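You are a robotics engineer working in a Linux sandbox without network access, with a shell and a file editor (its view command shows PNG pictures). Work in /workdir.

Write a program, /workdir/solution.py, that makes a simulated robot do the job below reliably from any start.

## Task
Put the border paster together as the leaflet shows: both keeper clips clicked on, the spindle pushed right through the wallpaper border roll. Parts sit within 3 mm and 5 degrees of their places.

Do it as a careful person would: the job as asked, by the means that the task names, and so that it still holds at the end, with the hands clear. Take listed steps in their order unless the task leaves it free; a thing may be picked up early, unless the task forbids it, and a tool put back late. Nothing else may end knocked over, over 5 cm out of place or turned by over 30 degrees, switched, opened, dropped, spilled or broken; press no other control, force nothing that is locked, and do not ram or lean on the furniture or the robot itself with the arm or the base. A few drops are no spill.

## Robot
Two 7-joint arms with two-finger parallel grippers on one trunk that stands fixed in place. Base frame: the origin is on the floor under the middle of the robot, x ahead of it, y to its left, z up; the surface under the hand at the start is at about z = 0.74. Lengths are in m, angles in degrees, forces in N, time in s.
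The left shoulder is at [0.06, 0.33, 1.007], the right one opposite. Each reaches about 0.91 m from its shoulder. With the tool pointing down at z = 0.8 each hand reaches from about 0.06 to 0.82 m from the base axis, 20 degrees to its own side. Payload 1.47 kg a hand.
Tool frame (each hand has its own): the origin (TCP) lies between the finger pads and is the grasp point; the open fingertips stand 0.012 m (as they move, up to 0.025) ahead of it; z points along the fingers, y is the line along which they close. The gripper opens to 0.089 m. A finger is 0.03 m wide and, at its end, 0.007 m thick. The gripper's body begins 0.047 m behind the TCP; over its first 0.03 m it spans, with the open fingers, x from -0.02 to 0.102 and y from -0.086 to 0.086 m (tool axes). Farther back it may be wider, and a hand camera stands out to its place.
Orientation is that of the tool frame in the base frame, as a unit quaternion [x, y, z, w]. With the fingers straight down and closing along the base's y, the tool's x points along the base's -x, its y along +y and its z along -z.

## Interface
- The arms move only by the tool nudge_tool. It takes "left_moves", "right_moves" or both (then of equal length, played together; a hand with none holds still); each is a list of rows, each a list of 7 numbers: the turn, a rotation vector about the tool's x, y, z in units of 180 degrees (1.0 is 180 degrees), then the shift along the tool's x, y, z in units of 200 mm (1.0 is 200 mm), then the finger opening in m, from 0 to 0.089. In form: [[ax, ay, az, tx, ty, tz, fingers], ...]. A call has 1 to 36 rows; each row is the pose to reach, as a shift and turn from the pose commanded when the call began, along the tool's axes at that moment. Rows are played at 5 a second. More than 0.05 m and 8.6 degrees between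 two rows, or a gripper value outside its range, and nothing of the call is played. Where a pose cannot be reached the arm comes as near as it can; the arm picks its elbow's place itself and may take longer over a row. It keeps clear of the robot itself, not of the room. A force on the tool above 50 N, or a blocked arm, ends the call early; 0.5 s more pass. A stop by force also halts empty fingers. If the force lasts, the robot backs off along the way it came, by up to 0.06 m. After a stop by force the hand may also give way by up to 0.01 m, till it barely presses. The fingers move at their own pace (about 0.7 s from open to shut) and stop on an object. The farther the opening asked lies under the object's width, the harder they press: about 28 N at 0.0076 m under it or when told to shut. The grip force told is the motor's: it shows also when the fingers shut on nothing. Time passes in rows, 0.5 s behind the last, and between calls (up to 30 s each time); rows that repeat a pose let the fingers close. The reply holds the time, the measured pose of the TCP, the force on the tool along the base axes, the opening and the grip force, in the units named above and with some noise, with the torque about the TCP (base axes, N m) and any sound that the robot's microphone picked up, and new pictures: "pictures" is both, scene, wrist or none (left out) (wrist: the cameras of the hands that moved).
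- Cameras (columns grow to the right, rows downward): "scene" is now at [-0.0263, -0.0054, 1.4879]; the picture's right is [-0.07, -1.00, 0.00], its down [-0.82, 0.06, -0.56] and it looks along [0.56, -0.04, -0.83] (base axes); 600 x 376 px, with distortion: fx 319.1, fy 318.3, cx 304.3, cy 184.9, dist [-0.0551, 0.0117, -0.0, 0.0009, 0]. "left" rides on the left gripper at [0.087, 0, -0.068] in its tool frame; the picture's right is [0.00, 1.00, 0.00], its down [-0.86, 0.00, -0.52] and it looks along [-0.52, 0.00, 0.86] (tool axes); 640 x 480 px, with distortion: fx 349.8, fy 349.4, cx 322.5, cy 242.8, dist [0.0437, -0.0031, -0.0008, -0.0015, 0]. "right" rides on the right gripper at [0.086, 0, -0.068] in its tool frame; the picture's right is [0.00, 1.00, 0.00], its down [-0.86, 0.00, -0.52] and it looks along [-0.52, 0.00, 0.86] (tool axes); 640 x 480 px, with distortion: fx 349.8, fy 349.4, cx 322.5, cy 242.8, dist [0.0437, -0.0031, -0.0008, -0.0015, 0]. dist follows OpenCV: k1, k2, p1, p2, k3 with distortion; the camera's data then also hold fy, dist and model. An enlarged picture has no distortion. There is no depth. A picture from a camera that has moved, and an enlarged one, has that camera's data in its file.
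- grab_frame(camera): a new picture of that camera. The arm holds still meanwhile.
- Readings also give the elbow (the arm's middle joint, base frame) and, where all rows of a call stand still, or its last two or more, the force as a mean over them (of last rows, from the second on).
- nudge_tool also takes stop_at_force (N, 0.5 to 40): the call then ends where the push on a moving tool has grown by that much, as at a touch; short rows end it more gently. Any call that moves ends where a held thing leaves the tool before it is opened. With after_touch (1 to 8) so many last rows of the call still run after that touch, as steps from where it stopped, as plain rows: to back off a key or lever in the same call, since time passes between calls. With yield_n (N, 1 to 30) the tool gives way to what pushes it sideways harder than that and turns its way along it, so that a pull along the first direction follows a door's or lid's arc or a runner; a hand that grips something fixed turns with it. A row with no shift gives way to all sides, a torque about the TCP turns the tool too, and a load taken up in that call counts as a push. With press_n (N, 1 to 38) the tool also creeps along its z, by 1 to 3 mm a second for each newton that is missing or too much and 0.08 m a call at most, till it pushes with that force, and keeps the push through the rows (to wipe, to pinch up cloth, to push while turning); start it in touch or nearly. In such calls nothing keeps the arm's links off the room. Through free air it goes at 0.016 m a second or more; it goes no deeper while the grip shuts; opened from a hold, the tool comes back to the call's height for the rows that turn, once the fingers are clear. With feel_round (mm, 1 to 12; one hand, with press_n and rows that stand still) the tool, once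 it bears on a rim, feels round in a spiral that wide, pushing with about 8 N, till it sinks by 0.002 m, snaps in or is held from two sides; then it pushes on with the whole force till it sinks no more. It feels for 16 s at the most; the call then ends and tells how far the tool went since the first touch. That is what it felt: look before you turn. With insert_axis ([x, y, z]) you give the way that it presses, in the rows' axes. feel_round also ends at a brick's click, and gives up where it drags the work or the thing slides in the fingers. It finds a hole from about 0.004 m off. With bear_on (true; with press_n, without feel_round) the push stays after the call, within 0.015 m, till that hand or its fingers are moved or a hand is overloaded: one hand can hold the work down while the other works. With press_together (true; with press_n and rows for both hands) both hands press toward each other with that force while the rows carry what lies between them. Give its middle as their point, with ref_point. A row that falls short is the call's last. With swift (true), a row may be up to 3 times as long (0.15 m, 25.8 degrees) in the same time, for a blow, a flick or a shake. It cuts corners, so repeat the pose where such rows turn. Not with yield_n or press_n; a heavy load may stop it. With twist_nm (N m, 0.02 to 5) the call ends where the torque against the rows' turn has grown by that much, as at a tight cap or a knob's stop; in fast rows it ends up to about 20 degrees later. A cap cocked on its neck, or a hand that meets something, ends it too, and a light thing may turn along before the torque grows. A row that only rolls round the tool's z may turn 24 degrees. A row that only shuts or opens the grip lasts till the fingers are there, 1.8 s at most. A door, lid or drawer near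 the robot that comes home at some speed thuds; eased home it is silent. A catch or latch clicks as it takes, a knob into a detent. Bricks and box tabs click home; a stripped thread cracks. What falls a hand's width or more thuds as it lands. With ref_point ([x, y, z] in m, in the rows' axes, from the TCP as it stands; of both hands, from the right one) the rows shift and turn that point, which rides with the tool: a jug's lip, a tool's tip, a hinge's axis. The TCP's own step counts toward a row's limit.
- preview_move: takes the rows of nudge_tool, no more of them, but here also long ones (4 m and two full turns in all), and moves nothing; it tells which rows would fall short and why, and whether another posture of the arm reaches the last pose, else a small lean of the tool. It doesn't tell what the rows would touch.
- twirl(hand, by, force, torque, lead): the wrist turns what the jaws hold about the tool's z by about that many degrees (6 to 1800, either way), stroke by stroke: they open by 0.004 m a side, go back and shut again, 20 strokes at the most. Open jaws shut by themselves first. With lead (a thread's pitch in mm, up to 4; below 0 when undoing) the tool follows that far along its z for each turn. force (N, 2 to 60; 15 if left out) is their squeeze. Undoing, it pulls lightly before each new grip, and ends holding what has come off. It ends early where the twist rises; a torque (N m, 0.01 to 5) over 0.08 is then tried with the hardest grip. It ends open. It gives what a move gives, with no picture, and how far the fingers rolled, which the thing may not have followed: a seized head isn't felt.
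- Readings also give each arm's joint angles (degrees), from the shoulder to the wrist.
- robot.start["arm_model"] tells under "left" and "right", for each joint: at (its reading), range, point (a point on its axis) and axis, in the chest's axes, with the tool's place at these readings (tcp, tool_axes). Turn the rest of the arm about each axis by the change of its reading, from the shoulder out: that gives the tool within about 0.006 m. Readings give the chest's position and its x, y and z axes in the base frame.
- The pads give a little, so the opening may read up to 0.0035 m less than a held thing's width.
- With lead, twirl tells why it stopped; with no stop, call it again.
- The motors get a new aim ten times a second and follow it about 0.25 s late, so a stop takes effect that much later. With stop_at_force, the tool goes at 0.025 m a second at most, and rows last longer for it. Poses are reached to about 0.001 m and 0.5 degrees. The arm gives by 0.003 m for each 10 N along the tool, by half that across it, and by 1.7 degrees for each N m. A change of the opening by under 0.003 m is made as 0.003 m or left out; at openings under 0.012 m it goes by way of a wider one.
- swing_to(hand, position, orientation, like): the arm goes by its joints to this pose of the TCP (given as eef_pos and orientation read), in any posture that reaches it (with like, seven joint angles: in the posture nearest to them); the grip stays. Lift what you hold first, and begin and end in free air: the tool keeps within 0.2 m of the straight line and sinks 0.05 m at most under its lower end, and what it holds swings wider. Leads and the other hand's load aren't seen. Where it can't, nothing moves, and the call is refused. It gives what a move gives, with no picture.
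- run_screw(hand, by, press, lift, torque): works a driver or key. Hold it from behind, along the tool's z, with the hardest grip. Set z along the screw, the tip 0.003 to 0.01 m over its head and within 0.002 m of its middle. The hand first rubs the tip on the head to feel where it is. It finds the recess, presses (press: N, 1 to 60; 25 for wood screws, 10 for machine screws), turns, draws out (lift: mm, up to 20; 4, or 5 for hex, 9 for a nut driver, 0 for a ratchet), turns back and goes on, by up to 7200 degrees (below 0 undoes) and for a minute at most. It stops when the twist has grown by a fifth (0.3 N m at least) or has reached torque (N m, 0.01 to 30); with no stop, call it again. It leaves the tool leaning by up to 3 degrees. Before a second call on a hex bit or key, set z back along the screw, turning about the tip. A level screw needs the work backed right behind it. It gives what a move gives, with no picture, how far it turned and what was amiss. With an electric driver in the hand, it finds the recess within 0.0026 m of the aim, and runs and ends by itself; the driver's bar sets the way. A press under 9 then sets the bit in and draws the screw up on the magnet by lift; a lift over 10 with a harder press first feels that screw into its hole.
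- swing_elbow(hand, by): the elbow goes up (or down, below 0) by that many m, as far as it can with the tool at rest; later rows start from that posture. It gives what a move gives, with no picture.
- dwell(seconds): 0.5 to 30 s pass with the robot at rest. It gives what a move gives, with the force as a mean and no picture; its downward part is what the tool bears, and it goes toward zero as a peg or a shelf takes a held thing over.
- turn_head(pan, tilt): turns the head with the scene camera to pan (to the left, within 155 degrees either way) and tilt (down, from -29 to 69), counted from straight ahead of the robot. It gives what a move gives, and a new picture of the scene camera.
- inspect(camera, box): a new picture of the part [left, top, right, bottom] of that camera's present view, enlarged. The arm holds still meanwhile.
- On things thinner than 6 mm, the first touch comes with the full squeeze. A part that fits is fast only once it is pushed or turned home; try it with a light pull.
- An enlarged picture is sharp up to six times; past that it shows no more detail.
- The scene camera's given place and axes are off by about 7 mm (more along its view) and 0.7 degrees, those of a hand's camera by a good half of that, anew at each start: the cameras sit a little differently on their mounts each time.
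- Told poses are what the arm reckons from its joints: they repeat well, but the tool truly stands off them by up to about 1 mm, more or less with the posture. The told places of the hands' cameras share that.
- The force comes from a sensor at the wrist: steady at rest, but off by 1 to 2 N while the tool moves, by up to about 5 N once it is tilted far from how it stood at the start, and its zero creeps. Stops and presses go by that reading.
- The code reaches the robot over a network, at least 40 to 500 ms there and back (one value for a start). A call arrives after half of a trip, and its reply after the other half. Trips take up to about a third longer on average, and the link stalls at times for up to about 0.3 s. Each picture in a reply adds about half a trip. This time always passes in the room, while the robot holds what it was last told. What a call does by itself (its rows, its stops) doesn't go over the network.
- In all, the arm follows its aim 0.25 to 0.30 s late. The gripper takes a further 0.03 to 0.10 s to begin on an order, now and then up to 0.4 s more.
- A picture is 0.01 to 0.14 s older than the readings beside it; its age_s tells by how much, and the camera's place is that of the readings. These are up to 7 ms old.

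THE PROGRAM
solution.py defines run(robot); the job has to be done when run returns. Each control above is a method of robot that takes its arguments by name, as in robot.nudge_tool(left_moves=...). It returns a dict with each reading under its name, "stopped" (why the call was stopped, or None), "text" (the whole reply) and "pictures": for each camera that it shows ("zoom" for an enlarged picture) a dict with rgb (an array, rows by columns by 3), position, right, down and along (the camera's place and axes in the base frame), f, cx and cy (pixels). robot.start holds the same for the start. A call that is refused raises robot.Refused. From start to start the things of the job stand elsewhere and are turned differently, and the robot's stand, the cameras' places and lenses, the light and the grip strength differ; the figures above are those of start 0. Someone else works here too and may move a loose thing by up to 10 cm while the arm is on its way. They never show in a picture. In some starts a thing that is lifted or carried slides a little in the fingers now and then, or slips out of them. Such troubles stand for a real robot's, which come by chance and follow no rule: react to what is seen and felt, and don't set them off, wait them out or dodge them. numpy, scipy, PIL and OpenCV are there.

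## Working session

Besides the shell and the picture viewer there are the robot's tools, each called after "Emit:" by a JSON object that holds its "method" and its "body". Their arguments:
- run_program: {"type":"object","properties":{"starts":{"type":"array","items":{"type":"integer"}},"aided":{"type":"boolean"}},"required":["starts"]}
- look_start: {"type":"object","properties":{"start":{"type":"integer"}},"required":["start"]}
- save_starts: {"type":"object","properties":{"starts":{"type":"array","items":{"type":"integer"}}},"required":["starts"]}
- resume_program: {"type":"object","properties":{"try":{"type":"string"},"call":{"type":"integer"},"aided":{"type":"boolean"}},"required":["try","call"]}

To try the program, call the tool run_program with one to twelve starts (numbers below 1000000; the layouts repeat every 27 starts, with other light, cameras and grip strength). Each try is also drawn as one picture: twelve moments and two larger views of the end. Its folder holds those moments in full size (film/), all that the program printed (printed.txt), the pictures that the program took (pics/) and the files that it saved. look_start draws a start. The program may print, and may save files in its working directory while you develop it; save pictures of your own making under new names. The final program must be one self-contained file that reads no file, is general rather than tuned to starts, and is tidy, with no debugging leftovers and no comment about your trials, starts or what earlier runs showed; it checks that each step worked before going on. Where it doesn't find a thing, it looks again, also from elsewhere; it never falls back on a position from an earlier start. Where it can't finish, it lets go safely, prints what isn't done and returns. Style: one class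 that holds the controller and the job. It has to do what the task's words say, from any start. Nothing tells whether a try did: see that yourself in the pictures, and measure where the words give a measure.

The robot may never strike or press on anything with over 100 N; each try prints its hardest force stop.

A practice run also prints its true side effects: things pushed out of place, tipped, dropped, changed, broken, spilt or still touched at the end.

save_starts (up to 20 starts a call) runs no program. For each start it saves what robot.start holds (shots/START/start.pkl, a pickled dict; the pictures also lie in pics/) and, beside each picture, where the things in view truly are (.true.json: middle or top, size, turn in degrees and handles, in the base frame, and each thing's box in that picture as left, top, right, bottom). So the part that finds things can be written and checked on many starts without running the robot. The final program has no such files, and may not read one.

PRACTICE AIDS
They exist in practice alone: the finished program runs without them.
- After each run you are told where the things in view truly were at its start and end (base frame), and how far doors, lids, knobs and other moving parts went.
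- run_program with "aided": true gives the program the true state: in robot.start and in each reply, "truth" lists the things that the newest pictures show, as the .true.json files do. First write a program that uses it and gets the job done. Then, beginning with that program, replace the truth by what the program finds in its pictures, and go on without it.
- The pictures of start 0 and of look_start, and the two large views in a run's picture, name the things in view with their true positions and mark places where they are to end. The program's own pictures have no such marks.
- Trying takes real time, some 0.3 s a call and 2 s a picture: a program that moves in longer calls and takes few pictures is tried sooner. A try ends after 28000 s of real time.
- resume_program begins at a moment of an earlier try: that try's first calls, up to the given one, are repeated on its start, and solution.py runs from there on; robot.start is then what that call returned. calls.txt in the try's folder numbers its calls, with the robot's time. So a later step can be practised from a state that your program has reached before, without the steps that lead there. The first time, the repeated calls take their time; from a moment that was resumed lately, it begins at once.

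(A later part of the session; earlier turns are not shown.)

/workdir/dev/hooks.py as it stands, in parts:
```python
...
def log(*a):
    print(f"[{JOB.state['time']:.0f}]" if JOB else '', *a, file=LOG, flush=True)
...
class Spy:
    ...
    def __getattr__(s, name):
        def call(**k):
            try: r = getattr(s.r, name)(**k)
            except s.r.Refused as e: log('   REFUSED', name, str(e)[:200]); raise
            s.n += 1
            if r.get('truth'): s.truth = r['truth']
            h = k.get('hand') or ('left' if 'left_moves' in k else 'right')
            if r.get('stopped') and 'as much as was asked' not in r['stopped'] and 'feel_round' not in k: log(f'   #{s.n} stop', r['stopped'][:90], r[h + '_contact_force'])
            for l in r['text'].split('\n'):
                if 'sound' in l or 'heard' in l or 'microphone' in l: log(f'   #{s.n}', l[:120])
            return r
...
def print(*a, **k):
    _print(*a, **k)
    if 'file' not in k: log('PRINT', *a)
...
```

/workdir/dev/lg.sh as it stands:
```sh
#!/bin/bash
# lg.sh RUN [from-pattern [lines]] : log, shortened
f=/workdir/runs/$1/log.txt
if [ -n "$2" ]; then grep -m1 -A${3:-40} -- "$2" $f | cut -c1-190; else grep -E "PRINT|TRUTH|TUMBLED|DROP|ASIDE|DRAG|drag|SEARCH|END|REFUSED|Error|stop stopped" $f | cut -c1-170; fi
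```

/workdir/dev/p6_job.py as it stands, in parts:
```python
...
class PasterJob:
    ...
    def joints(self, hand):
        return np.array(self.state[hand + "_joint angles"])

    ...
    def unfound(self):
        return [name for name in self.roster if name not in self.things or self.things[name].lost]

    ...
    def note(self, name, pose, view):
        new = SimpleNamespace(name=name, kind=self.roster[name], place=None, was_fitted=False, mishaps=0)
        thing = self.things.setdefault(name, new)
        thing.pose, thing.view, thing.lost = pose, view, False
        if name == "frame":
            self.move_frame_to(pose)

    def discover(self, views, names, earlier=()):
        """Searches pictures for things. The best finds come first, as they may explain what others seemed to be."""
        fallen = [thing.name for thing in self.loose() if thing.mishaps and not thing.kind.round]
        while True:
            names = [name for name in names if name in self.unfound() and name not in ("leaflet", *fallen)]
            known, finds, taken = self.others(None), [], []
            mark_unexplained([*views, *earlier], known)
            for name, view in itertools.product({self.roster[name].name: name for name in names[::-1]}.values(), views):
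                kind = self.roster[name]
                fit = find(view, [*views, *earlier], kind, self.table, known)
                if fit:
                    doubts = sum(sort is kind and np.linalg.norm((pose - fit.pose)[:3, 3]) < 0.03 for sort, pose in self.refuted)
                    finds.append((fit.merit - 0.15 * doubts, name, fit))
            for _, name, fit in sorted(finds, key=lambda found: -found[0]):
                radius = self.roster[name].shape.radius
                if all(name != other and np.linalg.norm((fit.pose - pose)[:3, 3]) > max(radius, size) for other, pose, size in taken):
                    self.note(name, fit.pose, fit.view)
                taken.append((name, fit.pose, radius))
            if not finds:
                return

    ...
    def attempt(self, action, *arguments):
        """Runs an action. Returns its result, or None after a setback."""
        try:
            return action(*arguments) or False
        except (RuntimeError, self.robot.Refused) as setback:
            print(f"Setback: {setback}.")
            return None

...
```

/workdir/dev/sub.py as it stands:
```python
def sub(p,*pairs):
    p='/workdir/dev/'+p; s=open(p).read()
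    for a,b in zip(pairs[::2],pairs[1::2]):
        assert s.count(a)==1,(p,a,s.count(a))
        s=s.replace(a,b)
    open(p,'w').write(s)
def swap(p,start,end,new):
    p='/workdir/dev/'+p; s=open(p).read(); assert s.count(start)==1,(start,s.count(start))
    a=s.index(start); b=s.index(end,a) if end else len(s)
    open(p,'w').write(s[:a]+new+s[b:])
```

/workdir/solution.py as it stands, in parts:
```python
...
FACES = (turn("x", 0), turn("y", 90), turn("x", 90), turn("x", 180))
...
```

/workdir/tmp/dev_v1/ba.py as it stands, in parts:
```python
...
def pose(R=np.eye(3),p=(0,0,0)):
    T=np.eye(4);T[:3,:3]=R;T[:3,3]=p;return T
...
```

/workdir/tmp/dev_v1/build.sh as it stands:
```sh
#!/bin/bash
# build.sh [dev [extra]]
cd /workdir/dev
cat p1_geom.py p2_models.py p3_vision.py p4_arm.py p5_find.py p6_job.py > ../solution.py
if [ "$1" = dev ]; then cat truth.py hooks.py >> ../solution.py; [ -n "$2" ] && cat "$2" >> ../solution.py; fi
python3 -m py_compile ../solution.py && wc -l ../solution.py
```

Emit:
{"method": "run_program", "body": {"starts": [169,171,180,181,192,197]}}

```text
start 169: the program ran to its end; ended at 671 s after 353 calls; force stops 0; side effects: none; picture: runs/026_start169/film.png
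truly, at the start (base frame, m): paster frame middle [0.525, 0.13, 0.791], turned -90.0 degrees; paste trough middle [0.483, -0.063, 0.756], turned -97.0 degrees; white bearing block middle [0.411, -0.065, 0.752], turned 163.0 degrees; blue bearing block middle [0.342, -0.229, 0.757], turned 81.0 degrees; white bearing block middle [0.395, -0.144, 0.752], turned 96.0 degrees; blue bearing block middle [0.349, 0.027, 0.757], turned 146.0 degrees; ribbed paste roller middle [0.357, 0.272, 0.762], turned 103.0 degrees; press roller middle [0.504, 0.354, 0.772], turned -82.0 degrees; guide rod middle [0.651, 0.333, 0.747], turned -63.0 degrees; roll spindle middle [0.624, 0.363, 0.772], turned -82.0 degrees; wiper bar middle [0.608, -0.064, 0.75], turned -79.0 degrees; wallpaper border roll middle [0.616, -0.225, 0.766], turned -20.0 degrees; keeper clip middle [0.482, -0.205, 0.746], turned -77.0 degrees; keeper clip middle [0.357, -0.35, 0.746], turned -44.0 degrees
truly, at the end (base frame, m): paster frame middle [0.525, 0.13, 0.791], turned -90.0 degrees; paste trough middle [0.489, 0.13, 0.764], turned 90.0 degrees; blue bearing block middle [0.49, 0.052, 0.817], turned -90.0 degrees; blue bearing block middle [0.49, 0.208, 0.817], turned -90.0 degrees; ribbed paste roller middle [0.491, 0.13, 0.792], turned -90.0 degrees; press roller middle [0.49, 0.13, 0.826], turned 90.0 degrees; guide rod middle [0.541, 0.13, 0.8], turned 90.0 degrees; roll spindle middle [0.593, 0.123, 0.784], turned -90.0 degrees; wiper bar middle [0.442, 0.13, 0.796], turned -90.0 degrees; wallpaper border roll middle [0.593, 0.13, 0.785], turned -90.0 degrees; keeper clip middle [0.49, 0.208, 0.84], turned 90.0 degrees; keeper clip middle [0.49, 0.052, 0.84], turned -90.0 degrees; green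 mailer left front ear middle [0.365, -0.595, 0.741], turned to -0.0 degrees (shut 90.0, open 0.0); green mailer left outer wall middle [0.436, -0.585, 0.741], turned to -0.0 degrees (shut 90.0, open 0.0); green mailer left wall top middle [0.436, -0.555, 0.741], turned to -0.0 degrees (shut 90.0, open 0.0); green mailer front wall middle [0.363, -0.7, 0.741], turned to 0.0 degrees (shut 90.0, open 0.0)
truly, parts that move: green mailer left front ear turns from 90 (shut) to 0 (open) degrees: -0 at the start, -0 to -0 on the way, -0 at the end; green mailer left outer wall turns from 90 (shut) to 0 (open) degrees: -0 at the start, -0 to -0 on the way, -0 at the end; green mailer left inner wall turns from 90 (shut) to 0 (open) degrees: -0 at the start, -0 to -0 on the way, -0 at the end; green mailer left wall top turns from 90 (shut) to 0 (open) degrees: -0 at the start, -0 to -0 on the way, -0 at the end; green mailer front wall turns from 90 (shut) to 0 (open) degrees: 0 at the start, 0 to 0 on the way, 0 at the end
The paster is put together.

start 171: the program ran to its end; ended at 816 s after 386 calls; force stops 0; side effects: none; picture: runs/026_start171/film.png
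truly, at the start (base frame, m): paster frame middle [0.417, 0.0, 0.791], turned 89.0 degrees; paste trough middle [0.368, -0.175, 0.756], turned 35.0 degrees; white bearing block middle [0.343, -0.363, 0.752], turned -58.0 degrees; blue bearing block middle [0.255, 0.114, 0.757], turned -72.0 degrees; white bearing block middle [0.575, -0.273, 0.752], turned 161.0 degrees; blue bearing block middle [0.359, -0.313, 0.757], turned 106.0 degrees; ribbed paste roller middle [0.333, 0.281, 0.772], turned -105.0 degrees; press roller middle [0.401, 0.263, 0.772], turned -105.0 degrees; guide rod middle [0.26, 0.234, 0.747], turned -86.0 degrees; roll spindle middle [0.516, 0.226, 0.772], turned -105.0 degrees; wiper bar middle [0.567, -0.145, 0.75], turned 92.0 degrees; wallpaper border roll middle [0.565, -0.408, 0.766], turned -61.0 degrees; keeper clip middle [0.258, -0.256, 0.746], turned 9.0 degrees; keeper clip middle [0.256, -0.405, 0.746], turned 150.0 degrees; roller rest middle [0.425, 0.257, 0.758], turned -105.0 degrees; leaflet middle [0.722, -0.043, 0.873], turned -88.0 degrees
truly, at the end (base frame, m): paster frame middle [0.398, -0.027, 0.791], turned 117.0 degrees; paste trough middle [0.429, -0.012, 0.764], turned 116.0 degrees; white bearing block middle [0.395, 0.058, 0.788], turned -64.0 degrees; blue bearing block middle [0.464, -0.082, 0.817], turned -64.0 degrees; white bearing block middle [0.464, -0.082, 0.788], turned -64.0 degrees; blue bearing block middle [0.394, 0.058, 0.817], turned 116.0 degrees; ribbed paste roller middle [0.429, -0.013, 0.792], turned -64.0 degrees; press roller middle [0.428, -0.011, 0.826], turned -63.0 degrees; guide rod middle [0.383, -0.033, 0.8], turned -63.0 degrees; roll spindle middle [0.334, -0.052, 0.784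], turned 117.0 degrees; wiper bar middle [0.472, 0.009, 0.796], turned 117.0 degrees; wallpaper border roll middle [0.338, -0.057, 0.785], turned -63.0 degrees; keeper clip middle [0.464, -0.081, 0.84], turned -63.0 degrees; keeper clip middle [0.394, 0.058, 0.84], turned -63.0 degrees; green mailer left inner wall middle [0.336, -0.626, 0.741], turned to -0.0 degrees (shut 90.0, open 0.0); yellow tester pot middle [0.395, -0.51, 0.755], turned -60.0 degrees
truly, parts that move: green mailer left inner wall turns from 90 (shut) to 0 (open) degrees: -0 at the start, -0 to -0 on the way, -0 at the end; green mailer left lid wing turns from 90 (shut) to 0 (open) degrees: 0 at the start, 0 to 0 on the way, 0 at the end
Setback: the fingers missed the blue block 1.
Setback: the clip 2 slipped out of the fingers.
The paster is put together.

start 180: the program ran to its end; ended at 685 s after 364 calls; force stops 0; side effects: none; picture: runs/026_start180/film.png
truly, at the start (base frame, m): paster frame middle [0.504, 0.031, 0.791], turned 87.0 degrees; paste trough middle [0.57, -0.152, 0.756], turned -102.0 degrees; white bearing block middle [0.658, -0.153, 0.752], turned -124.0 degrees; blue bearing block middle [0.385, -0.345, 0.757], turned 5.0 degrees; white bearing block middle [0.48, -0.126, 0.752], turned 19.0 degrees; blue bearing block middle [0.652, 0.037, 0.757], turned -148.0 degrees; ribbed paste roller middle [0.463, 0.26, 0.772], turned -87.0 degrees; press roller middle [0.533, 0.264, 0.772], turned -87.0 degrees; guide rod middle [0.666, 0.285, 0.75], turned -150.0 degrees; roll spindle middle [0.653, 0.263, 0.772], turned -87.0 degrees; wiper bar middle [0.72, -0.344, 0.75], turned 83.0 degrees; wallpaper border roll middle [0.59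, -0.356, 0.766], turned 160.0 degrees; keeper clip middle [0.448, -0.343, 0.746], turned -66.0 degrees; keeper clip middle [0.443, -0.427, 0.746], turned -134.0 degrees; roller rest middle [0.558, 0.265, 0.758], turned -87.0 degrees
truly, at the end (base frame, m): paster frame middle [0.53, 0.015, 0.791], turned 115.0 degrees; paste trough middle [0.563, 0.029, 0.764], turned -65.0 degrees; white bearing block middle [0.595, -0.041, 0.788], turned -65.0 degrees; blue bearing block middle [0.529, 0.1, 0.817], turned 115.0 degrees; white bearing block middle [0.529, 0.1, 0.788], turned 115.0 degrees; blue bearing block middle [0.595, -0.042, 0.817], turned -65.0 degrees; ribbed paste roller middle [0.563, 0.028, 0.792], turned -65.0 degrees; press roller middle [0.563, 0.028, 0.826], turned -65.0 degrees; guide rod middle [0.517, 0.007, 0.8], turned -65.0 degrees; roll spindle middle [0.466, -0.008, 0.784], turned 115.0 degrees; wiper bar middle [0.606, 0.049, 0.796], turned 115.0 degrees; wallpaper border roll middle [0.469, -0.013, 0.785], turned 115.0 degrees; keeper clip middle [0.595, -0.041, 0.84], turned -65.0 degrees; keeper clip middle [0.529, 0.1, 0.84], turned -65.0 degrees; green mailer left inner wall middle [0.486, -0.676, 0.741], turned to -0.0 degrees (shut 90.0, open 0.0); green mailer left front ear middle [0.415, -0.745, 0.741], turned to -0.0 degrees (shut 90.0, open 0.0)
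truly, parts that move: green mailer left inner wall turns from 90 (shut) to 0 (open) degrees: -0 at the start, -0 to -0 on the way, -0 at the end; green mailer left front ear turns from 90 (shut) to 0 (open) degrees: -0 at the start, -0 to -0 on the way, -0 at the end
The paster is put together.

start 181: the program ran to its end; ended at 788 s after 369 calls; force stops 0; side effects: none; picture: runs/026_start181/film.png
truly, at the start (base frame, m): paster frame middle [0.353, -0.004, 0.791], turned 174.0 degrees; paste trough middle [0.503, -0.155, 0.756], turned 89.0 degrees; white bearing block middle [0.582, -0.153, 0.752], turned -111.0 degrees; blue bearing block middle [0.469, -0.296, 0.757], turned -62.0 degrees; white bearing block middle [0.263, -0.362, 0.752], turned -141.0 degrees; blue bearing block middle [0.379, -0.361, 0.757], turned 144.0 degrees; ribbed paste roller middle [0.285, 0.305, 0.772], turned -105.0 degrees; press roller middle [0.353, 0.287, 0.772], turned -105.0 degrees; guide rod middle [0.483, 0.251, 0.75], turned -173.0 degrees; roll spindle middle [0.467, 0.249, 0.772], turned -105.0 degrees; wiper bar middle [0.561, -0.436, 0.75], turned -141.0 degrees; wallpaper border roll middle [0.377, -0.47, 0.766], turned -165.0 degrees; keeper clip middle [0.406, -0.269, 0.746], turned -44.0 degrees; keeper clip middle [0.32, -0.301, 0.746], turned -120.0 degrees; roller rest middle [0.377, 0.28, 0.758], turned -105.0 degrees; leaflet middle [0.737, 0.007, 0.873], turned -87.0 degrees
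truly, at the end (base frame, m): paster frame middle [0.353, -0.004, 0.791], turned 174.0 degrees; paste trough middle [0.356, 0.031, 0.764], turned 174.0 degrees; blue bearing block middle [0.434, 0.022, 0.817], turned -6.0 degrees; white bearing block middle [0.278, 0.039, 0.788], turned -6.0 degrees; blue bearing block middle [0.278, 0.038, 0.817], turned -6.0 degrees; ribbed paste roller middle [0.355, 0.031, 0.792], turned -6.0 degrees; press roller middle [0.355, 0.03, 0.826], turned -6.0 degrees; guide rod middle [0.351, -0.02, 0.8], turned -6.0 degrees; roll spindle middle [0.339, -0.071, 0.784], turned 174.0 degrees; wiper bar middle [0.362, 0.079, 0.796], turned -6.0 degrees; wallpaper border roll middle [0.347, -0.071, 0.785], turned 174.0 degrees; keeper clip middle [0.434, 0.023, 0.84], turned -6.0 degrees; keeper clip middle [0.279, 0.039, 0.84], turned -6.0 degrees; yellow tester pot middle [0.395, -0.56, 0.755], turned -60.0 degrees; green mailer left inner wall middle [0.336, -0.676, 0.741], turned to -0.0 degrees (shut 90.0, open 0.0); green mailer left wall top middle [0.336, -0.705, 0.741], turned to -0.0 degrees (shut 90.0, open 0.0)
truly, parts that move: green mailer left inner wall turns from 90 (shut) to 0 (open) degrees: -0 at the start, -0 to -0 on the way, -0 at the end; green mailer left lid wing turns from 90 (shut) to 0 (open) degrees: 0 at the start, 0 to 0 on the way, 0 at the end; green mailer left wall top turns from 90 (shut) to 0 (open) degrees: -0 at the start, -0 to -0 on the way, -0 at the end
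Setback: the rod slipped out of the fingers.
The paster is put together.

start 192: the program ran to its end; ended at 902 s after 514 calls; force stops 0; side effects: none; picture: runs/026_start192/film.png
truly, at the start (base frame, m): paster frame middle [0.448, -0.015, 0.791], turned 179.0 degrees; paste trough middle [0.464, -0.231, 0.756], turned -72.0 degrees; white bearing block middle [0.273, 0.062, 0.752], turned -157.0 degrees; blue bearing block middle [0.332, 0.127, 0.757], turned -68.0 degrees; white bearing block middle [0.347, -0.208, 0.752], turned -177.0 degrees; blue bearing block middle [0.674, -0.262, 0.757], turned -64.0 degrees; ribbed paste roller middle [0.289, 0.287, 0.772], turned -100.0 degrees; press roller middle [0.358, 0.275, 0.772], turned -100.0 degrees; guide rod middle [0.451, 0.257, 0.753], turned 120.0 degrees; roll spindle middle [0.475, 0.247, 0.772], turned -100.0 degrees; wiper bar middle [0.539, -0.275, 0.75], turned -92.0 degrees; wallpaper border roll middle [0.32, -0.457, 0.766], turned 36.0 degrees; keeper clip middle [0.259, -0.204, 0.746], turned -87.0 degrees; keeper clip middle [0.266, -0.351, 0.746], turned 18.0 degrees; leaflet middle [0.701, 0.092, 0.873], turned -85.0 degrees; roller rest middle [0.383, 0.271, 0.758], turned -100.0 degrees
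truly, at the end (base frame, m): paster frame middle [0.447, -0.016, 0.791], turned 180.0 degrees; paste trough middle [0.448, 0.019, 0.764], turned 0.0 degrees; white bearing block middle [0.525, 0.018, 0.788], turned -1.0 degrees; blue bearing block middle [0.37, 0.019, 0.817], turned 0.0 degrees; white bearing block middle [0.369, 0.019, 0.788], turned 180.0 degrees; blue bearing block middle [0.525, 0.019, 0.817], turned -1.0 degrees; ribbed paste roller middle [0.447, 0.019, 0.792], turned 0.0 degrees; press roller middle [0.447, 0.019, 0.826], turned -1.0 degrees; guide rod middle [0.448, -0.032, 0.8], turned 180.0 degrees; roll spindle middle [0.44, -0.084, 0.784], turned 180.0 degrees; wiper bar middle [0.448, 0.067, 0.796], turned 0.0 degrees; wallpaper border roll middle [0.448, -0.083, 0.785], turned 180.0 degrees; keeper clip middle [0.525, 0.018, 0.84], turned 0.0 degrees; keeper clip middle [0.369, 0.019, 0.84], turned 180.0 degrees; yellow tester pot middle [0.395, -0.56, 0.755], turned -60.0 degrees; green mailer left inner wall middle [0.336, -0.676, 0.741], turned to -0.0 degrees (shut 90.0, open 0.0)
truly, parts that move: green mailer left inner wall turns from 90 (shut) to 0 (open) degrees: -0 at the start, -0 to -0 on the way, -0 at the end
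Setback: the fingers missed the clip 2.
Setback: found no way for the arm.
Setback: the clip 2 is upside down.
The paster is put together.

start 197: the program ran to its end; ended at 739 s after 364 calls; force stops 0; side effects: none; picture: runs/026_start197/film.png
truly, at the start (base frame, m): paster frame middle [0.475, 0.03, 0.791], turned -90.0 degrees; paste trough middle [0.369, -0.143, 0.756], turned 99.0 degrees; white bearing block middle [0.295, -0.094, 0.752], turned 124.0 degrees; blue bearing block middle [0.306, 0.093, 0.757], turned 119.0 degrees; white bearing block middle [0.32, -0.281, 0.752], turned 38.0 degrees; blue bearing block middle [0.317, -0.339, 0.757], turned 79.0 degrees; ribbed paste roller middle [0.292, 0.276, 0.772], turned -85.0 degrees; press roller middle [0.362, 0.283, 0.772], turned -85.0 degrees; guide rod middle [0.56, 0.26, 0.747], turned 102.0 degrees; roll spindle middle [0.482, 0.287, 0.772], turned -85.0 degrees; wiper bar middle [0.605, -0.199, 0.75], turned 136.0 degrees; wallpaper border roll middle [0.516, -0.379, 0.766], turned -68.0 degrees; keeper clip middle [0.287, -0.211, 0.746], turned -155.0 degrees; keeper clip middle [0.381, -0.319, 0.746], turned -34.0 degrees; roller rest middle [0.387, 0.285, 0.758], turned -85.0 degrees
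truly, at the end (base frame, m): paster frame middle [0.475, 0.03, 0.791], turned -90.0 degrees; paste trough middle [0.44, 0.03, 0.764], turned -90.0 degrees; white bearing block middle [0.44, 0.108, 0.788], turned -90.0 degrees; blue bearing block middle [0.44, 0.108, 0.817], turned -90.0 degrees; blue bearing block middle [0.44, -0.048, 0.817], turned 90.0 degrees; ribbed paste roller middle [0.44, 0.03, 0.792], turned 90.0 degrees; press roller middle [0.44, 0.031, 0.826], turned 90.0 degrees; guide rod middle [0.49, 0.03, 0.8], turned 90.0 degrees; roll spindle middle [0.543, 0.024, 0.784], turned -90.0 degrees; wiper bar middle [0.392, 0.03, 0.796], turned -90.0 degrees; wallpaper border roll middle [0.544, 0.03, 0.785], turned 90.0 degrees; keeper clip middle [0.44, -0.048, 0.84], turned 90.0 degrees; keeper clip middle [0.44, 0.108, 0.84], turned 90.0 degrees; green mailer left inner wall middle [0.386, -0.626, 0.741], turned to -0.0 degrees (shut 90.0, open 0.0); green mailer left wall top middle [0.386, -0.655, 0.741], turned to -0.0 degrees (shut 90.0, open 0.0); yellow tester pot middle [0.445, -0.51, 0.755], turned -60.0 degrees
truly, parts that move: green mailer left inner wall turns from 90 (shut) to 0 (open) degrees: -0 at the start, -0 to -0 on the way, -0 at the end; green mailer left wall top turns from 90 (shut) to 0 (open) degrees: -0 at the start, -0 to -0 on the way, -0 at the end
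Setback: the rod slipped out of the fingers.
The paster is put together.
```

```bash
cd /workdir; for r in 026_start181 026_start197 025_start168 024_start149; do echo == $r; grep -B6 -A12 "rod slipped" runs/$r/log.txt | cut -c1-170; done
```

```text
== 026_start181
[596]   at lift #273 held 0.99/166 slid [0.2, -0.1, -0.0]
[602]    #277 feel 4 stop short 1.8 [-0.6, -0.4, 0.7]
[606] STEP rod #281
[626]   took left cost 0.1 tilt 3 gaps 24/8 g 13.3 F 23.6 q [10, 15, 0, 135, 2, 33, 17]
[628]   at lift #289 held 0.94/183 slid [-0.3, -0.0, -0.6]
[628]    #291 stop stopped in row 5 (left hand): the held thing left the tool; the commanded pose is now the  [-0.1, 0.4, 0.1]
[630] PRINT Setback: the rod slipped out of the fingers.
[630] SEARCH frame #291
[635]   #294 discover new rod unfound []
[635]   #294 observe frame  moved rod21
[635] STEP rod #294
[642]   #297 observe rod  moved rod17
[651]   took left cost 0.1 tilt 3 gaps 24/8 g 13.3 F 23.6 q [11, 15, 0, 134, 2, 33, 22]
[654]   at lift #301 held 0.93/183 slid [0.3, -0.2, -0.5]
[661]   #306 held 0.97/185 slid [0.3, -0.5, -0.2] off [0.8, -0.3, 61.0, -0.1, 0.4, 0.3] lag [-0.1, 0.2, 0.3]
[665]   #308 held 0.97/185 slid [0.0, -0.3, 0.0] off [-0.1, 0.2, 28.2, -0.1, -0.2, -0.2] lag [-0.2, -0.3, -0.4]
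[671]    #310 feel 6 stop short 2.5 [0.2, 0.7, 0.8]
[671]   #311 held 0.95/186 slid [-0.1, -0.2, 0.2] off [-0.3, 0.2, 1.0, -0.1, -0.5, -0.1] lag [-0.6, -0.3, 0.1]
[676]   #315 fitted 0.86/199 [-0.2, 0.6, -0.1, -0.2, -0.2, 0.3] true 
== 026_start197
[512]   #258 fitted 0.83/397 [-0.3, 0.6, 1.1, 2.6, 0.4, -0.0] true 
[512] STEP rod #258
[531]   took left cost 0.1 tilt 0 gaps 24/8 g 13.7 F 28.4 q [8, 25, 0, 121, 0, 35, -70]
[534]   at lift #266 held 0.98/185 slid [0.1, -0.3, -0.2]
[536]    #269 stop stopped (left hand): the held thing left the tool; the commanded pose is now the measured  [0.2, 0.2, -0.3]
[536]    #269 heard: thud
[539] PRINT Setback: the rod slipped out of the fingers.
[539] SEARCH frame #269
[543]   #272 discover new rod unfound []
[543]   #272 observe frame  moved rod19
[543] ASIDE rod #272 [ 475. -150.  750.] 0
[578]   took left cost 8.7 tilt 30 gaps 24/8 g 13.7 F 28.1 q [14, 56, 0, 64, 10, 88, 18]
[581]   at lift #279 held 0.83/111 slid [-1.0, -0.4, -0.8]
[596] STEP rod #289
[603]   #292 observe rod  moved rod16
[611]   took left cost 0.1 tilt 0 gaps 24/8 g 13.1 F 28.1 q [50, 43, 0, 89, 0, 48, 51]
[613]   at lift #296 held 0.99/187 slid [-0.2, -0.2, -0.2]
[619]   #301 held 0.96/189 slid [-0.4, -0.3, 0.1] off [-0.1, 0.1, 60.5, -0.1, -0.1, -0.2] lag [-0.2, 0.1, -0.1]
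[623]   #303 held 1.00/187 slid [0.0, -0.2, 0.1] off [-0.2, 0.0, 28.4, -0.2, 0.0, -0.1] lag [0.1, 0.0, -0.1]
== 025_start168
[702]   at lift #314 held 0.91/197 slid [-0.1, -0.3, 0.2]
[709]    #318 feel 4 stop short 2.4 [0.0, -0.1, -1.5]
[714] STEP rod #322
[744]   took right cost 4.9 tilt 30 gaps 24/5 g 13.5 F 27.2 q [42, 68, 0, 47, 31, 50, -69]
[748]   at lift #330 held 0.95/144 slid [-0.1, 0.1, -0.9]
[748]    #332 stop stopped in row 4 (right hand): the held thing left the tool; the commanded pose is now the [-0.2, 0.8, 0.6]
[750] PRINT Setback: the rod slipped out of the fingers.
[750] SEARCH frame #332
[755] SEARCH rod #335
[765]   #339 discover new rod unfound []
[765]   #339 observe rod  moved rod32
[765] STEP rod #339
[805]   took right cost 4.9 tilt 30 gaps 24/5 g 13.5 F 27.6 q [42, 68, 0, 47, 31, 50, 112]
[808]   at lift #347 held 0.85/162 slid [-0.2, -0.7, 0.4]
[814]   #352 held 0.87/173 slid [-0.2, -0.5, 0.1] frame [-0.4, 0.8, 0.9, -0.0, 0.1, 0.1] off [-0.2, 0.9, 59.9, 0.0, 0.1, 0.1] lag [-0.1, -0.0, 0.0]
[818]   #354 held 0.88/171 slid [0.2, -0.4, 0.1] frame [0.0, -0.4, -0.9, 0.0, -0.0, -0.0] off [-0.3, 0.2, 28.9, 0.0, 0.1, 0.1] lag [-0.3, -0.5, -0.2]
[824]   #357 held 0.93/159 slid [0.1, -0.9, 0.3] off [-0.2, -0.1, 0.5, -0.0, 0.3, 0.0] lag [-0.3, 0.4, 1.7]
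[830]   #361 fitted 0.94/154 [-0.1, 1.1, -0.0, -0.2, 0.3, -0.1] true 
[830] DRAG #361 [78. 60. 64.] [7.5, -12.9, 0.0, 0.0, 0.0, -15.0]
== 024_start149
[592]   #267 observe rod  moved rod4
[613] PRINT Setback: cannot get a steady look at the rod.
[613] SEARCH frame #273
[623] ASIDE rod #276 [418. 353. 772.] -78
[667]   took left cost 9.2 tilt 26 gaps 24/8 g 13.3 F 28.4 q [-16, 21, 0, 139, -20, -7, 15]
[669]    #290 stop stopped in row 4 (left hand): the held thing left the tool; the commanded pose is now the  [-0.4, 0.4, -0.1]
[671] PRINT Setback: the rod slipped out of the fingers.
[671] SEARCH frame #290
[676] SEARCH rod #293
[680]   #295 discover new rod unfound []
[680]   #295 observe rod  moved rod35
[680] STEP rod #295
[700]   took left cost 2.2 tilt 3 gaps 24/8 g 13.3 F 27.9 q [-12, 26, 0, 116, 0, 40, -4]
[710]   #306 held 0.95/175 slid [1.3, -0.2, -0.8] off [1.6, -0.1, 60.9, 0.0, 0.7, 0.1] lag [0.1, -0.0, 0.2]
[714]   #308 held 0.96/171 slid [-0.0, -0.3, -0.5] off [-0.2, -0.3, 28.6, -0.0, 0.7, 0.1] lag [-0.1, -0.2, 0.0]
[719]   #311 held 0.98/169 slid [0.1, -0.3, -0.6] off [-0.2, -0.1, 1.1, -0.1, 1.0, 0.2] lag [-0.0, -0.3, 1.9]
[725]   #315 fitted 0.93/197 [-0.0, 0.8, 0.0, -0.2, -0.2, 0.2] true 
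[725] DRAG #315 [-78.  60.  64.] [-7.5, -12.9, 0.0, 0.0, 0.0, 15.0]
[745]   took left cost 0.0 tilt 0 gaps 13/0 g 12.2 F 27.1 q [47, 11, 0, 130, 0, 39, -127]
```

```bash
cd /workdir; dev/lg.sh 026_start192 "STEP clip" 90; grep -B6 -A14 "slipped" runs/026_start171/log.txt | cut -c1-170
```

```text
[356] STEP clip 1 #182
[374]   took left cost 1.9 tilt 0 gaps 24/8 g 18.0 F 27.6 q [70, 34, 0, 104, 0, 42, -107]
[377]   at lift #190 held 0.98/160 slid [-0.1, 0.1, 0.3]
[380]   #194 held 0.96/161 slid [0.1, 0.3, -0.1] off [-0.9, -1.3, 21.5, -0.1, 0.1, 0.1] lag [-0.2, -0.9, -0.2]
[390]    #203 heard: snap
[391]    #203 press True [-8.7, 5.9, 20.9] lag [0.2, 0.2, 11.8]
[395]    #207 eased [0.2, -0.1, 0.5]
[399]   #211 fitted 0.97/225 [0.0, 0.9, 0.7, 0.4, 0.2, -0.2] true 
[399] STEP clip 2 #211
[410]    #217 CLOSED at 6.0 for 17.8..17.8 0.1 [0.0, -0.1, -0.4]
[413] PRINT Setback: the fingers missed the clip 2.
[413] SEARCH frame #219
[417]   #222 observe frame  moved spindle5
[417] SEARCH clip 2 #222
[417]    REFUSED swing_to it found no way there; nothing moved
[417]    REFUSED swing_to it found no way there; nothing moved
[417]    REFUSED swing_to it found no way there; nothing moved
[417]    REFUSED swing_to it found no way there; nothing moved
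[417]    REFUSED swing_to it found no way there; nothing moved
[421]    REFUSED swing_to it found no way there; nothing moved
[423]    REFUSED swing_to it found no way there; nothing moved
[423]    REFUSED swing_to it found no way there; nothing moved
[423]    REFUSED swing_to it found no way there; nothing moved
[423]    REFUSED swing_to it found no way there; nothing moved
[423]    REFUSED swing_to it found no way there; nothing moved
[423]    REFUSED swing_to it found no way there; nothing moved
[425]    REFUSED swing_to it found no way there; nothing moved
[426]    REFUSED swing_to it found no way there; nothing moved
[427]    REFUSED swing_to it found no way there; nothing moved
[442]   #235 TUMBLED clip [0.334, -0.317, 0.747] yaw 16 tilt 176 slope 0.06 0.80/848 true [] 4s
[442] ASIDE clip 2 #235 [ 417. -316.  753.] 0
[451]    REFUSED swing_to it found no way there; nothing moved
[451]    REFUSED swing_to it found no way there; nothing moved
[451]    REFUSED swing_to it found no way there; nothing moved
[451]    REFUSED swing_to it found no way there; nothing moved
[451]    REFUSED swing_to it found no way there; nothing moved
[455]    REFUSED swing_to it found no way there; nothing moved
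[455] PRINT Setback: found no way for the arm.
[455] SEARCH frame #237
[458]   #239 observe frame  moved spindle4
[458] ASIDE clip 2 #239 [ 417. -316.  753.] -90
[474]   took right cost 12.1 tilt 45 gaps 24/8 g 55.6 F 28.2 q [8, 24, 0, 125, -6, 76, -4]
[476]   at lift #247 held 0.96/237 slid [-1.0, 1.2, 2.8]
[485]    #251 feel 4 stop short 1.6 [0.3, 0.1, -0.3]
[488] ASIDE clip 2 #255 [ 417. -226.  750.] -90
[503]   took right cost 11.1 tilt 30 gaps 24/8 g 56.0 F 27.5 q [-14, 9, 0, 145, 45, 43, 39]
[505]   at lift #262 held 0.94/237 slid [-0.5, 0.6, -1.4]
[518] STEP clip 2 #271
[533]   took right cost 1.9 tilt 0 gaps 24/8 g 18.0 F 28.0 q [16, 5, 0, 149, 0, 26, 16]
[535]   at lift #278 held 1.00/159 slid [0.4, 0.4, -0.2]
[540]   #282 held 0.97/160 slid [0.4, 0.3, -0.0] frame [-0.2, -1.3, -0.3, -0.0, 0.0, -0.1] off [0.9, 1.1, 21.7, 0.0, -0.1, 0.1] lag [0.7, -0.6, -0.3]
[544]    #284 feel 14 ran short 6.8 [-4.0, -4.9, 11.2]
[547]    #287 eased [0.2, 0.0, -0.6]
[547]   #288 held 0.97/161 slid [0.1, -0.1, 0.0] off [-0.6, 0.4, 8.5, 0.1, -0.1, 0.1] lag [-0.4, 0.5, 0.3]
[551]   #291 held 0.98/161 slid [-0.1, 0.2, -0.1] off [-0.2, -0.3, 22.1, 0.0, -0.1, 0.1] lag [-0.2, -0.3, 0.1]
[555]    #293 feel 14 stop short 6.1 [0.3, -0.4, -0.7]
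[558]    #294 ROUND ['uch: [-0.0001, -0.0008, -0.0081]'] : it sank and bears again, or is held from two sid
[566]    #302 press False [-8.4, -10.8, 30.1] lag [-0.8, -0.6, 15.8]
[570]    #306 eased [-0.1, -0.5, 0.0]
[570]   #307 held 0.95/161 slid [0.1, -0.2, 0.2] off [0.2, 1.0, 0.3, 0.1, 0.1, 0.0] lag [-0.2, -0.2, -0.1]
[577] PRINT Setback: the clip 2 is upside down.
[577] SEARCH frame #312
[581] ASIDE clip 2 #315 [ 267. -166.  753.] 180
[626]   took right cost 12.2 tilt 63 gaps 24/8 g 56.0 F 28.1 q [72, 7, 0, 143, -91, 58, 147]
[628]   at lift #334 held 0.91/231 slid [-0.2, 0.7, -3.0]
[640] ASIDE clip 2 #343 [267. -75. 750.] 180
[652]   #347 observe clip 2  moved frame4 paste roller4 white block 14 trough4 blue block 15 press roller4 white block 25 blue block 24
[658]   took left cost 9.8 tilt 30 gaps 24/8 g 56.0 F 28.4 q [77, 27, 0, 118, -52, 38, -62]
[660]   at lift #351 held 0.91/234 slid [-0.7, 0.5, -0.7]
[674]   #360 observe clip 2  moved frame4 clip 14 paste roller5 white block 14 trough5 blue block 15 press roller5 white block 25 blue block 24
[674] STEP clip 2 #360
[691]   took left cost 1.9 tilt 0 gaps 24/8 g 18.0 F 27.7 q [63, 17, 0, 132, 0, 31, -26]
[694]   at lift #368 held 0.97/159 slid [-0.3, 0.2, 0.2]
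[697]   #372 held 0.98/160 slid [-0.3, 0.3, 0.0] off [0.2, -0.3, 21.2, -0.2, -0.1, 0.1] lag [0.4, 0.1, -0.4]
[706]    #379 heard: snap
[708]    #379 press True [-4.3, 4.6, 16.5] lag [0.1, 0.6, 8.0]
[711]    #382 eased [0.1, -0.5, 1.0]
[714]   #386 fitted 0.97/226 [-0.0, 0.9, 0.8, 0.1, 0.3, 0.2] true 
[714] STEP wiper #386
[733]   took right cost 3.1 tilt 0 gaps 24/5 g 14.0 F 28.3 q [7, 21, 0, 126, 0, 33, 98]
[735]   at lift #394 held 0.91/313 slid [-0.0, -0.5, 0.2]
[741]   #399 held 0.84/315 slid [-0.0, -0.1, -0.2] frame [-0.1, 0.5, 0.9, -0.0, 0.0, 0.1] off [0.4, 0.2, 69.2, 0.2, -0.4, -0.1] lag [0.4, 0.5, 1.0]
[745]   #401 held 0.96/315 slid [-0.2, -0.1, 0.3] off [0.2, 0.3, 31.4, -0.2, 0.4, -0.1] lag [-0.0, 0.1, -0.3]
[750]   #404 held 0.89/292 slid [0.2, 0.2, -0.3] off [-0.8, -0.4, 0.1, -0.2, -0.2, -0.0] lag [-0.2, -0.4, 1.4]
[754]   #408 fitted 0.98/339 [-0.9, -0.4, -0.1, 0.3, -0.2, -0.0] true 
[754] ASIDE spindle #408 [288. 279. 772.] -100
[769]   took right cost 0.8 tilt 0 gaps 24/8 g 7.6 F 27.6 q [54, 61, 0, 53, 0, 67, -26]
[771]   at lift #415 held 0.95/163 slid [0.1, -0.3, 0.0]
[778]    #419 feel 4 stop short 2.3 [0.3, -0.2, -0.5]
[782] STEP rod #423
[796]   took right cost 0.9 tilt 1 gaps 24/8 g 13.2 F 27.5 q [56, 62, 0, 54, 1, 64, 116]
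[450]   #201 fitted 0.83/236 [0.8, 0.0, -1.0, -0.3, -0.7, 0.5] true 
[450] STEP clip 2 #201
[464]   took left cost 1.9 tilt 0 gaps 24/8 g 17.9 F 26.9 q [71, 42, 0, 90, 0, 48, -10]
[466]   at lift #208 held 0.97/160 slid [0.0, 0.4, -0.0]
[468]    #211 stop stopped (left hand): the held thing left the tool; the commanded pose is now the measured  [-1.4, -0.8, -0.7]
[468]    #211 heard: thud
[470] PRINT Setback: the clip 2 slipped out of the fingers.
[470] SEARCH frame #211
[474] SEARCH clip 2 #214
[495]   #223 TUMBLED clip [0.35, -0.195, 0.746] yaw -138 tilt 1 slope 0.02 0.82/835 true [] 5s
[495] STEP clip 2 #223
[514]   took right cost 2.1 tilt 0 gaps 24/8 g 17.9 F 27.3 q [25, -3, 0, 160, 0, 23, -107]
[516]   at lift #230 held 0.99/159 slid [-0.1, 0.1, -0.2]
[522]   #234 held 0.94/159 slid [0.1, -0.5, 0.7] off [-0.0, -1.0, 22.8, -0.7, -0.2, -0.0] lag [-0.1, -0.8, 0.0]
[532]    #241 heard: snap
[534]    #241 press True [-6.7, -4.3, 17.2] lag [-0.2, -0.4, 8.3]
[538]    #244 eased [-0.3, 0.3, 0.3]
[542]   #248 fitted 1.00/226 [0.1, -0.8, 0.5, 0.5, -0.0, 0.0] true 
[542] STEP clip 1 #248
[560]   took left cost 2.2 tilt 15 gaps 24/8 g 17.9 F 26.4 q [72, 68, 0, 47, 13, 56, -55]
[563]   at lift #256 held 0.95/157 slid [0.1, 0.6, -0.3]
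```

```bash
cd /workdir; ls runs/026_start192 | grep -v state; sed -n '220,262p' runs/026_start192/calls.txt | cut -c1-260
```

```text
calls.txt
film
film.png
log.txt
pics
printed.txt
solution.py
views.pkl
220 415.6 s swing_to
221 417.0 s nudge_tool
222 417.1 s grab_frame
223 421.3 s nudge_tool
224 423.0 s swing_to
225 424.6 s nudge_tool
226 425.9 s nudge_tool
227 427.1 s swing_to
228 430.2 s swing_to
229 432.0 s swing_to
230 433.5 s nudge_tool
231 433.5 s grab_frame
232 436.8 s swing_to
233 436.9 s grab_frame
234 441.8 s swing_to
235 441.9 s grab_frame
236 451.3 s swing_to
237 454.6 s swing_to
238 457.7 s swing_to
239 457.8 s grab_frame
240 463.9 s swing_to
241 465.7 s swing_to
242 466.9 s nudge_tool
243 467.0 s grab_frame
244 469.4 s nudge_tool
245 472.9 s nudge_tool
246 474.3 s nudge_tool
247 474.4 s grab_frame
248 476.5 s nudge_tool
249 480.7 s swing_to
250 480.8 s grab_frame
251 485.1 s nudge_tool
252 486.3 s nudge_tool
253 487.5 s nudge_tool
254 488.5 s nudge_tool
255 488.5 s grab_frame
256 494.1 s swing_to
257 495.8 s nudge_tool
258 495.8 s grab_frame
259 497.7 s nudge_tool
260 501.1 s nudge_tool
261 502.6 s nudge_tool
262 502.6 s grab_frame
```

```bash
cd /workdir; cat dev/st.py; cat dev/lib.py | head -40; grep -c REFUSED runs/02[1-6]*/log.txt | tr '\n' ' '; grep -c "no way for the arm" runs/02[1-6]*/log.txt | grep -v ":0"
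```

```text
# load a saved state into a job without robot
exec(open('/workdir/dev/lib.py').read()); exec(open('/workdir/dev/p6_job.py').read())
def load_state(run, n):
    d, left, _ = pickle.load(open(f'/workdir/runs/{run}/state_{n}.pkl', 'rb'))
    job = PasterJob.__new__(PasterJob); vars(job).update(d)
    old = job.kinds; job.kinds = make_kinds()
    job.roster = {n: job.kinds[k.name] for n, k in job.roster.items()}
    for t in job.things.values(): t.kind = job.kinds[t.kind.name]
    job.frame.kind.shape.riders = [(p.kind.shape, p.place) for p in job.fitted()]
    return job, [(job.kinds[k], p) for k, p in make_steps()][-left:]
def plan_picture(job, out='/workdir/tmp/v.png', extra=(), s=900):
    im = np.full((int(0.95 * s), int(1.4 * s), 3), 255, np.uint8)
    px = lambda p: np.c_[(0.7 - p[:, 1]) * s, (1.0 - p[:, 0]) * s]
    for t in list(job.things.values()) + list(extra):
        for so in t.kind.shape.solids: cv2.polylines(im, [cv2.convexHull(px(apply(t.pose, so)).astype(np.int32))], True, (0, 0, 255) if t.lost else (0, 0, 0), 1)
        cv2.putText(im, t.name, tuple(px(t.pose[None, :3, 3])[0].astype(int).tolist()), 0, 0.4, (200, 0, 0))
    for a in job.arms.values(): cv2.circle(im, tuple(px(a.points[:1])[0].astype(int).tolist()), 6, (0, 150, 0), -1)
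    g = np.array([(x, y) for x in np.arange(0, 1, .02) for y in np.arange(-.7, .7, .02)])
    for p in g:
        if job.worktop is not None and job.on_worktop(p[None]): cv2.circle(im, tuple(px(p[None])[0].astype(int).tolist()), 1, (180, 180, 180), -1)
    cv2.imwrite(out, im)
import pickle,time,sys,json
exec(''.join(open(f'/workdir/dev/{n}.py').read() for n in ('p1_geom','p2_models','p3_vision','p4_arm','p5_find')))
np.set_printoptions(precision=2,suppress=True,linewidth=200)
def overlay(view,items,fx=1,flip=True,screens=()):
    im=cv2.resize(view.rgb[:,:,::-1],None,fx=fx,fy=fx,interpolation=cv2.INTER_CUBIC)
    for k,(sh,T) in enumerate(items):
        P,_,_=seen_edges(view,sh,T,[o for j,o in enumerate(items) if j!=k]+list(screens))
        if len(P):
            for u,v in (project(view,P)[0]+0.5)*fx-0.5: cv2.circle(im,(int(u*16),int(v*16)),13,(255,0,255),-1,cv2.LINE_AA,4)
    return np.ascontiguousarray(im[::-1,::-1]) if flip else im
def grid(ims,cols,out,fx=1.0):
    ims=list(ims)
    while len(ims)%cols: ims.append(ims[0]*0)
    g=np.vstack([np.hstack(ims[i:i+cols]) for i in range(0,len(ims),cols)])
    if fx!=1: g=cv2.resize(g,None,fx=fx,fy=fx,interpolation=cv2.INTER_CUBIC if fx>1 else cv2.INTER_AREA)
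    cv2.imwrite(out,g)
def fmt(T):
    e=Rotation.from_matrix(T[:3,:3]).as_euler('ZYX',degrees=True); return f"p {T[:3,3]*1000} ypr {e}"
runs/021_start111/log.txt:0 runs/021_start116/log.txt:0 runs/021_start121/log.txt:0 runs/021_start123/log.txt:0 runs/021_start124/log.txt:0 runs/021_start127/log.txt:67 runs/022_start135/log.txt:0 runs/022_start137/log.txt:0 runs/022_start139/log.txt:0 runs/022_start141/log.txt:3 runs/023_start139/log.txt:0 runs/024_start145/log.txt:0 runs/024_start146/log.txt:3 runs/024_start147/log.txt:0 runs/024_start149/log.txt:0 runs/024_start152/log.txt:0 runs/024_start154/log.txt:2 runs/025_start162/log.txt:0 runs/025_start163/log.txt:0 runs/025_start164/log.txt:0 runs/025_start166/log.txt:0 runs/025_start167/log.txt:0 runs/025_start168/log.txt:2 runs/026_start169/log.txt:0 runs/026_start171/log.txt:0 runs/026_start180/log.txt:0 runs/026_start181/log.txt:2 runs/026_start192/log.txt:21 runs/026_start197/log.txt:0 runs/025_start168/log.txt:1
runs/026_start192/log.txt:1
```

```bash
cd /workdir; cat > tmp/e.py <<'EOF'
exec(open('/workdir/dev/sub.py').read())
sub('p6_job.py', '''                    if fit:
                        self.note(name, fit.pose, fit.view)
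        return name not in self.unfound()
''', '''                    if fit:
                        self.note(name, self.same_way_up(name, fit.pose), fit.view)
        return name not in self.unfound()

    def same_way_up(self, name, pose):
        """A clip looks alike on both faces, so it is taken to lie as nearly as it did before."""
        before = self.things[name].pose if name in self.things else np.eye(4)
        return pose @ FACES[3] if self.roster[name].name == "clip" and pose[:3, 2] @ before[:3, 2] < 0 else pose
''',
'''        except (RuntimeError, self.robot.Refused) as setback:''', '''        except (RuntimeError, ValueError, cv2.error, self.robot.Refused) as setback:''')
sub('hooks.py', "log('   REFUSED', name, str(e)[:200]); raise", "log('   REFUSED', name, str(e)[:60], k.get('hand'), np.round(k.get('position', 0), 2), np.round(k.get('like', 0)), 'from', np.round(JOB.joints(k.get('hand', 'left')))); raise")
EOF
python3 tmp/e.py; dev/build.sh; python3 -m pyflakes solution.py 2>&1 | head; awk 'length>130' solution.py | wc -l; awk 'length>120' solution.py | wc -l
python3 - <<'EOF'
import ast,re,collections
src=open('/workdir/solution.py').read(); t=ast.parse(src)
names=[n.name for n in ast.walk(t) if isinstance(n,ast.FunctionDef)]+[x.id for n in t.body if isinstance(n,ast.Assign) for tt in n.targets for x in ast.walk(tt) if isinstance(x,ast.Name)]
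for n in names:
    if len(re.findall(r'\b'+n+r'\b',src))<2: print('unused',n)
for f in ast.walk(t):
    if isinstance(f,ast.FunctionDef):
        used={x.id for x in ast.walk(f) if isinstance(x,ast.Name) and isinstance(x.ctx,ast.Load)}
        for a in f.args.args:
            if a.arg not in used and a.arg!='self': print('unused arg',f.name,a.arg)
        for x in ast.walk(f):
            if isinstance(x,ast.Name) and isinstance(x.ctx,ast.Store) and x.id not in used and x.id!='_': print('unused var',f.name,x.id)
attrs=collections.Counter(x.attr for x in ast.walk(t) if isinstance(x,ast.Attribute) and isinstance(x.ctx,ast.Load))
for x in ast.walk(t):
    if isinstance(x,ast.Attribute) and isinstance(x.ctx,ast.Store) and not attrs[x.attr]: print('unread attr',x.attr)
    if isinstance(x,ast.Call) and getattr(x.func,'id','')=='SimpleNamespace':
        for k in x.keywords:
            if k.arg and not attrs[k.arg]: print('unread field',k.arg)
EOF
grep -n "\.doubt" solution.py | grep -v "view\|views" 
```

```text
2168 ../solution.py
python3.13: No module named pyflakes
6
49
unused angle
unused __init__
```

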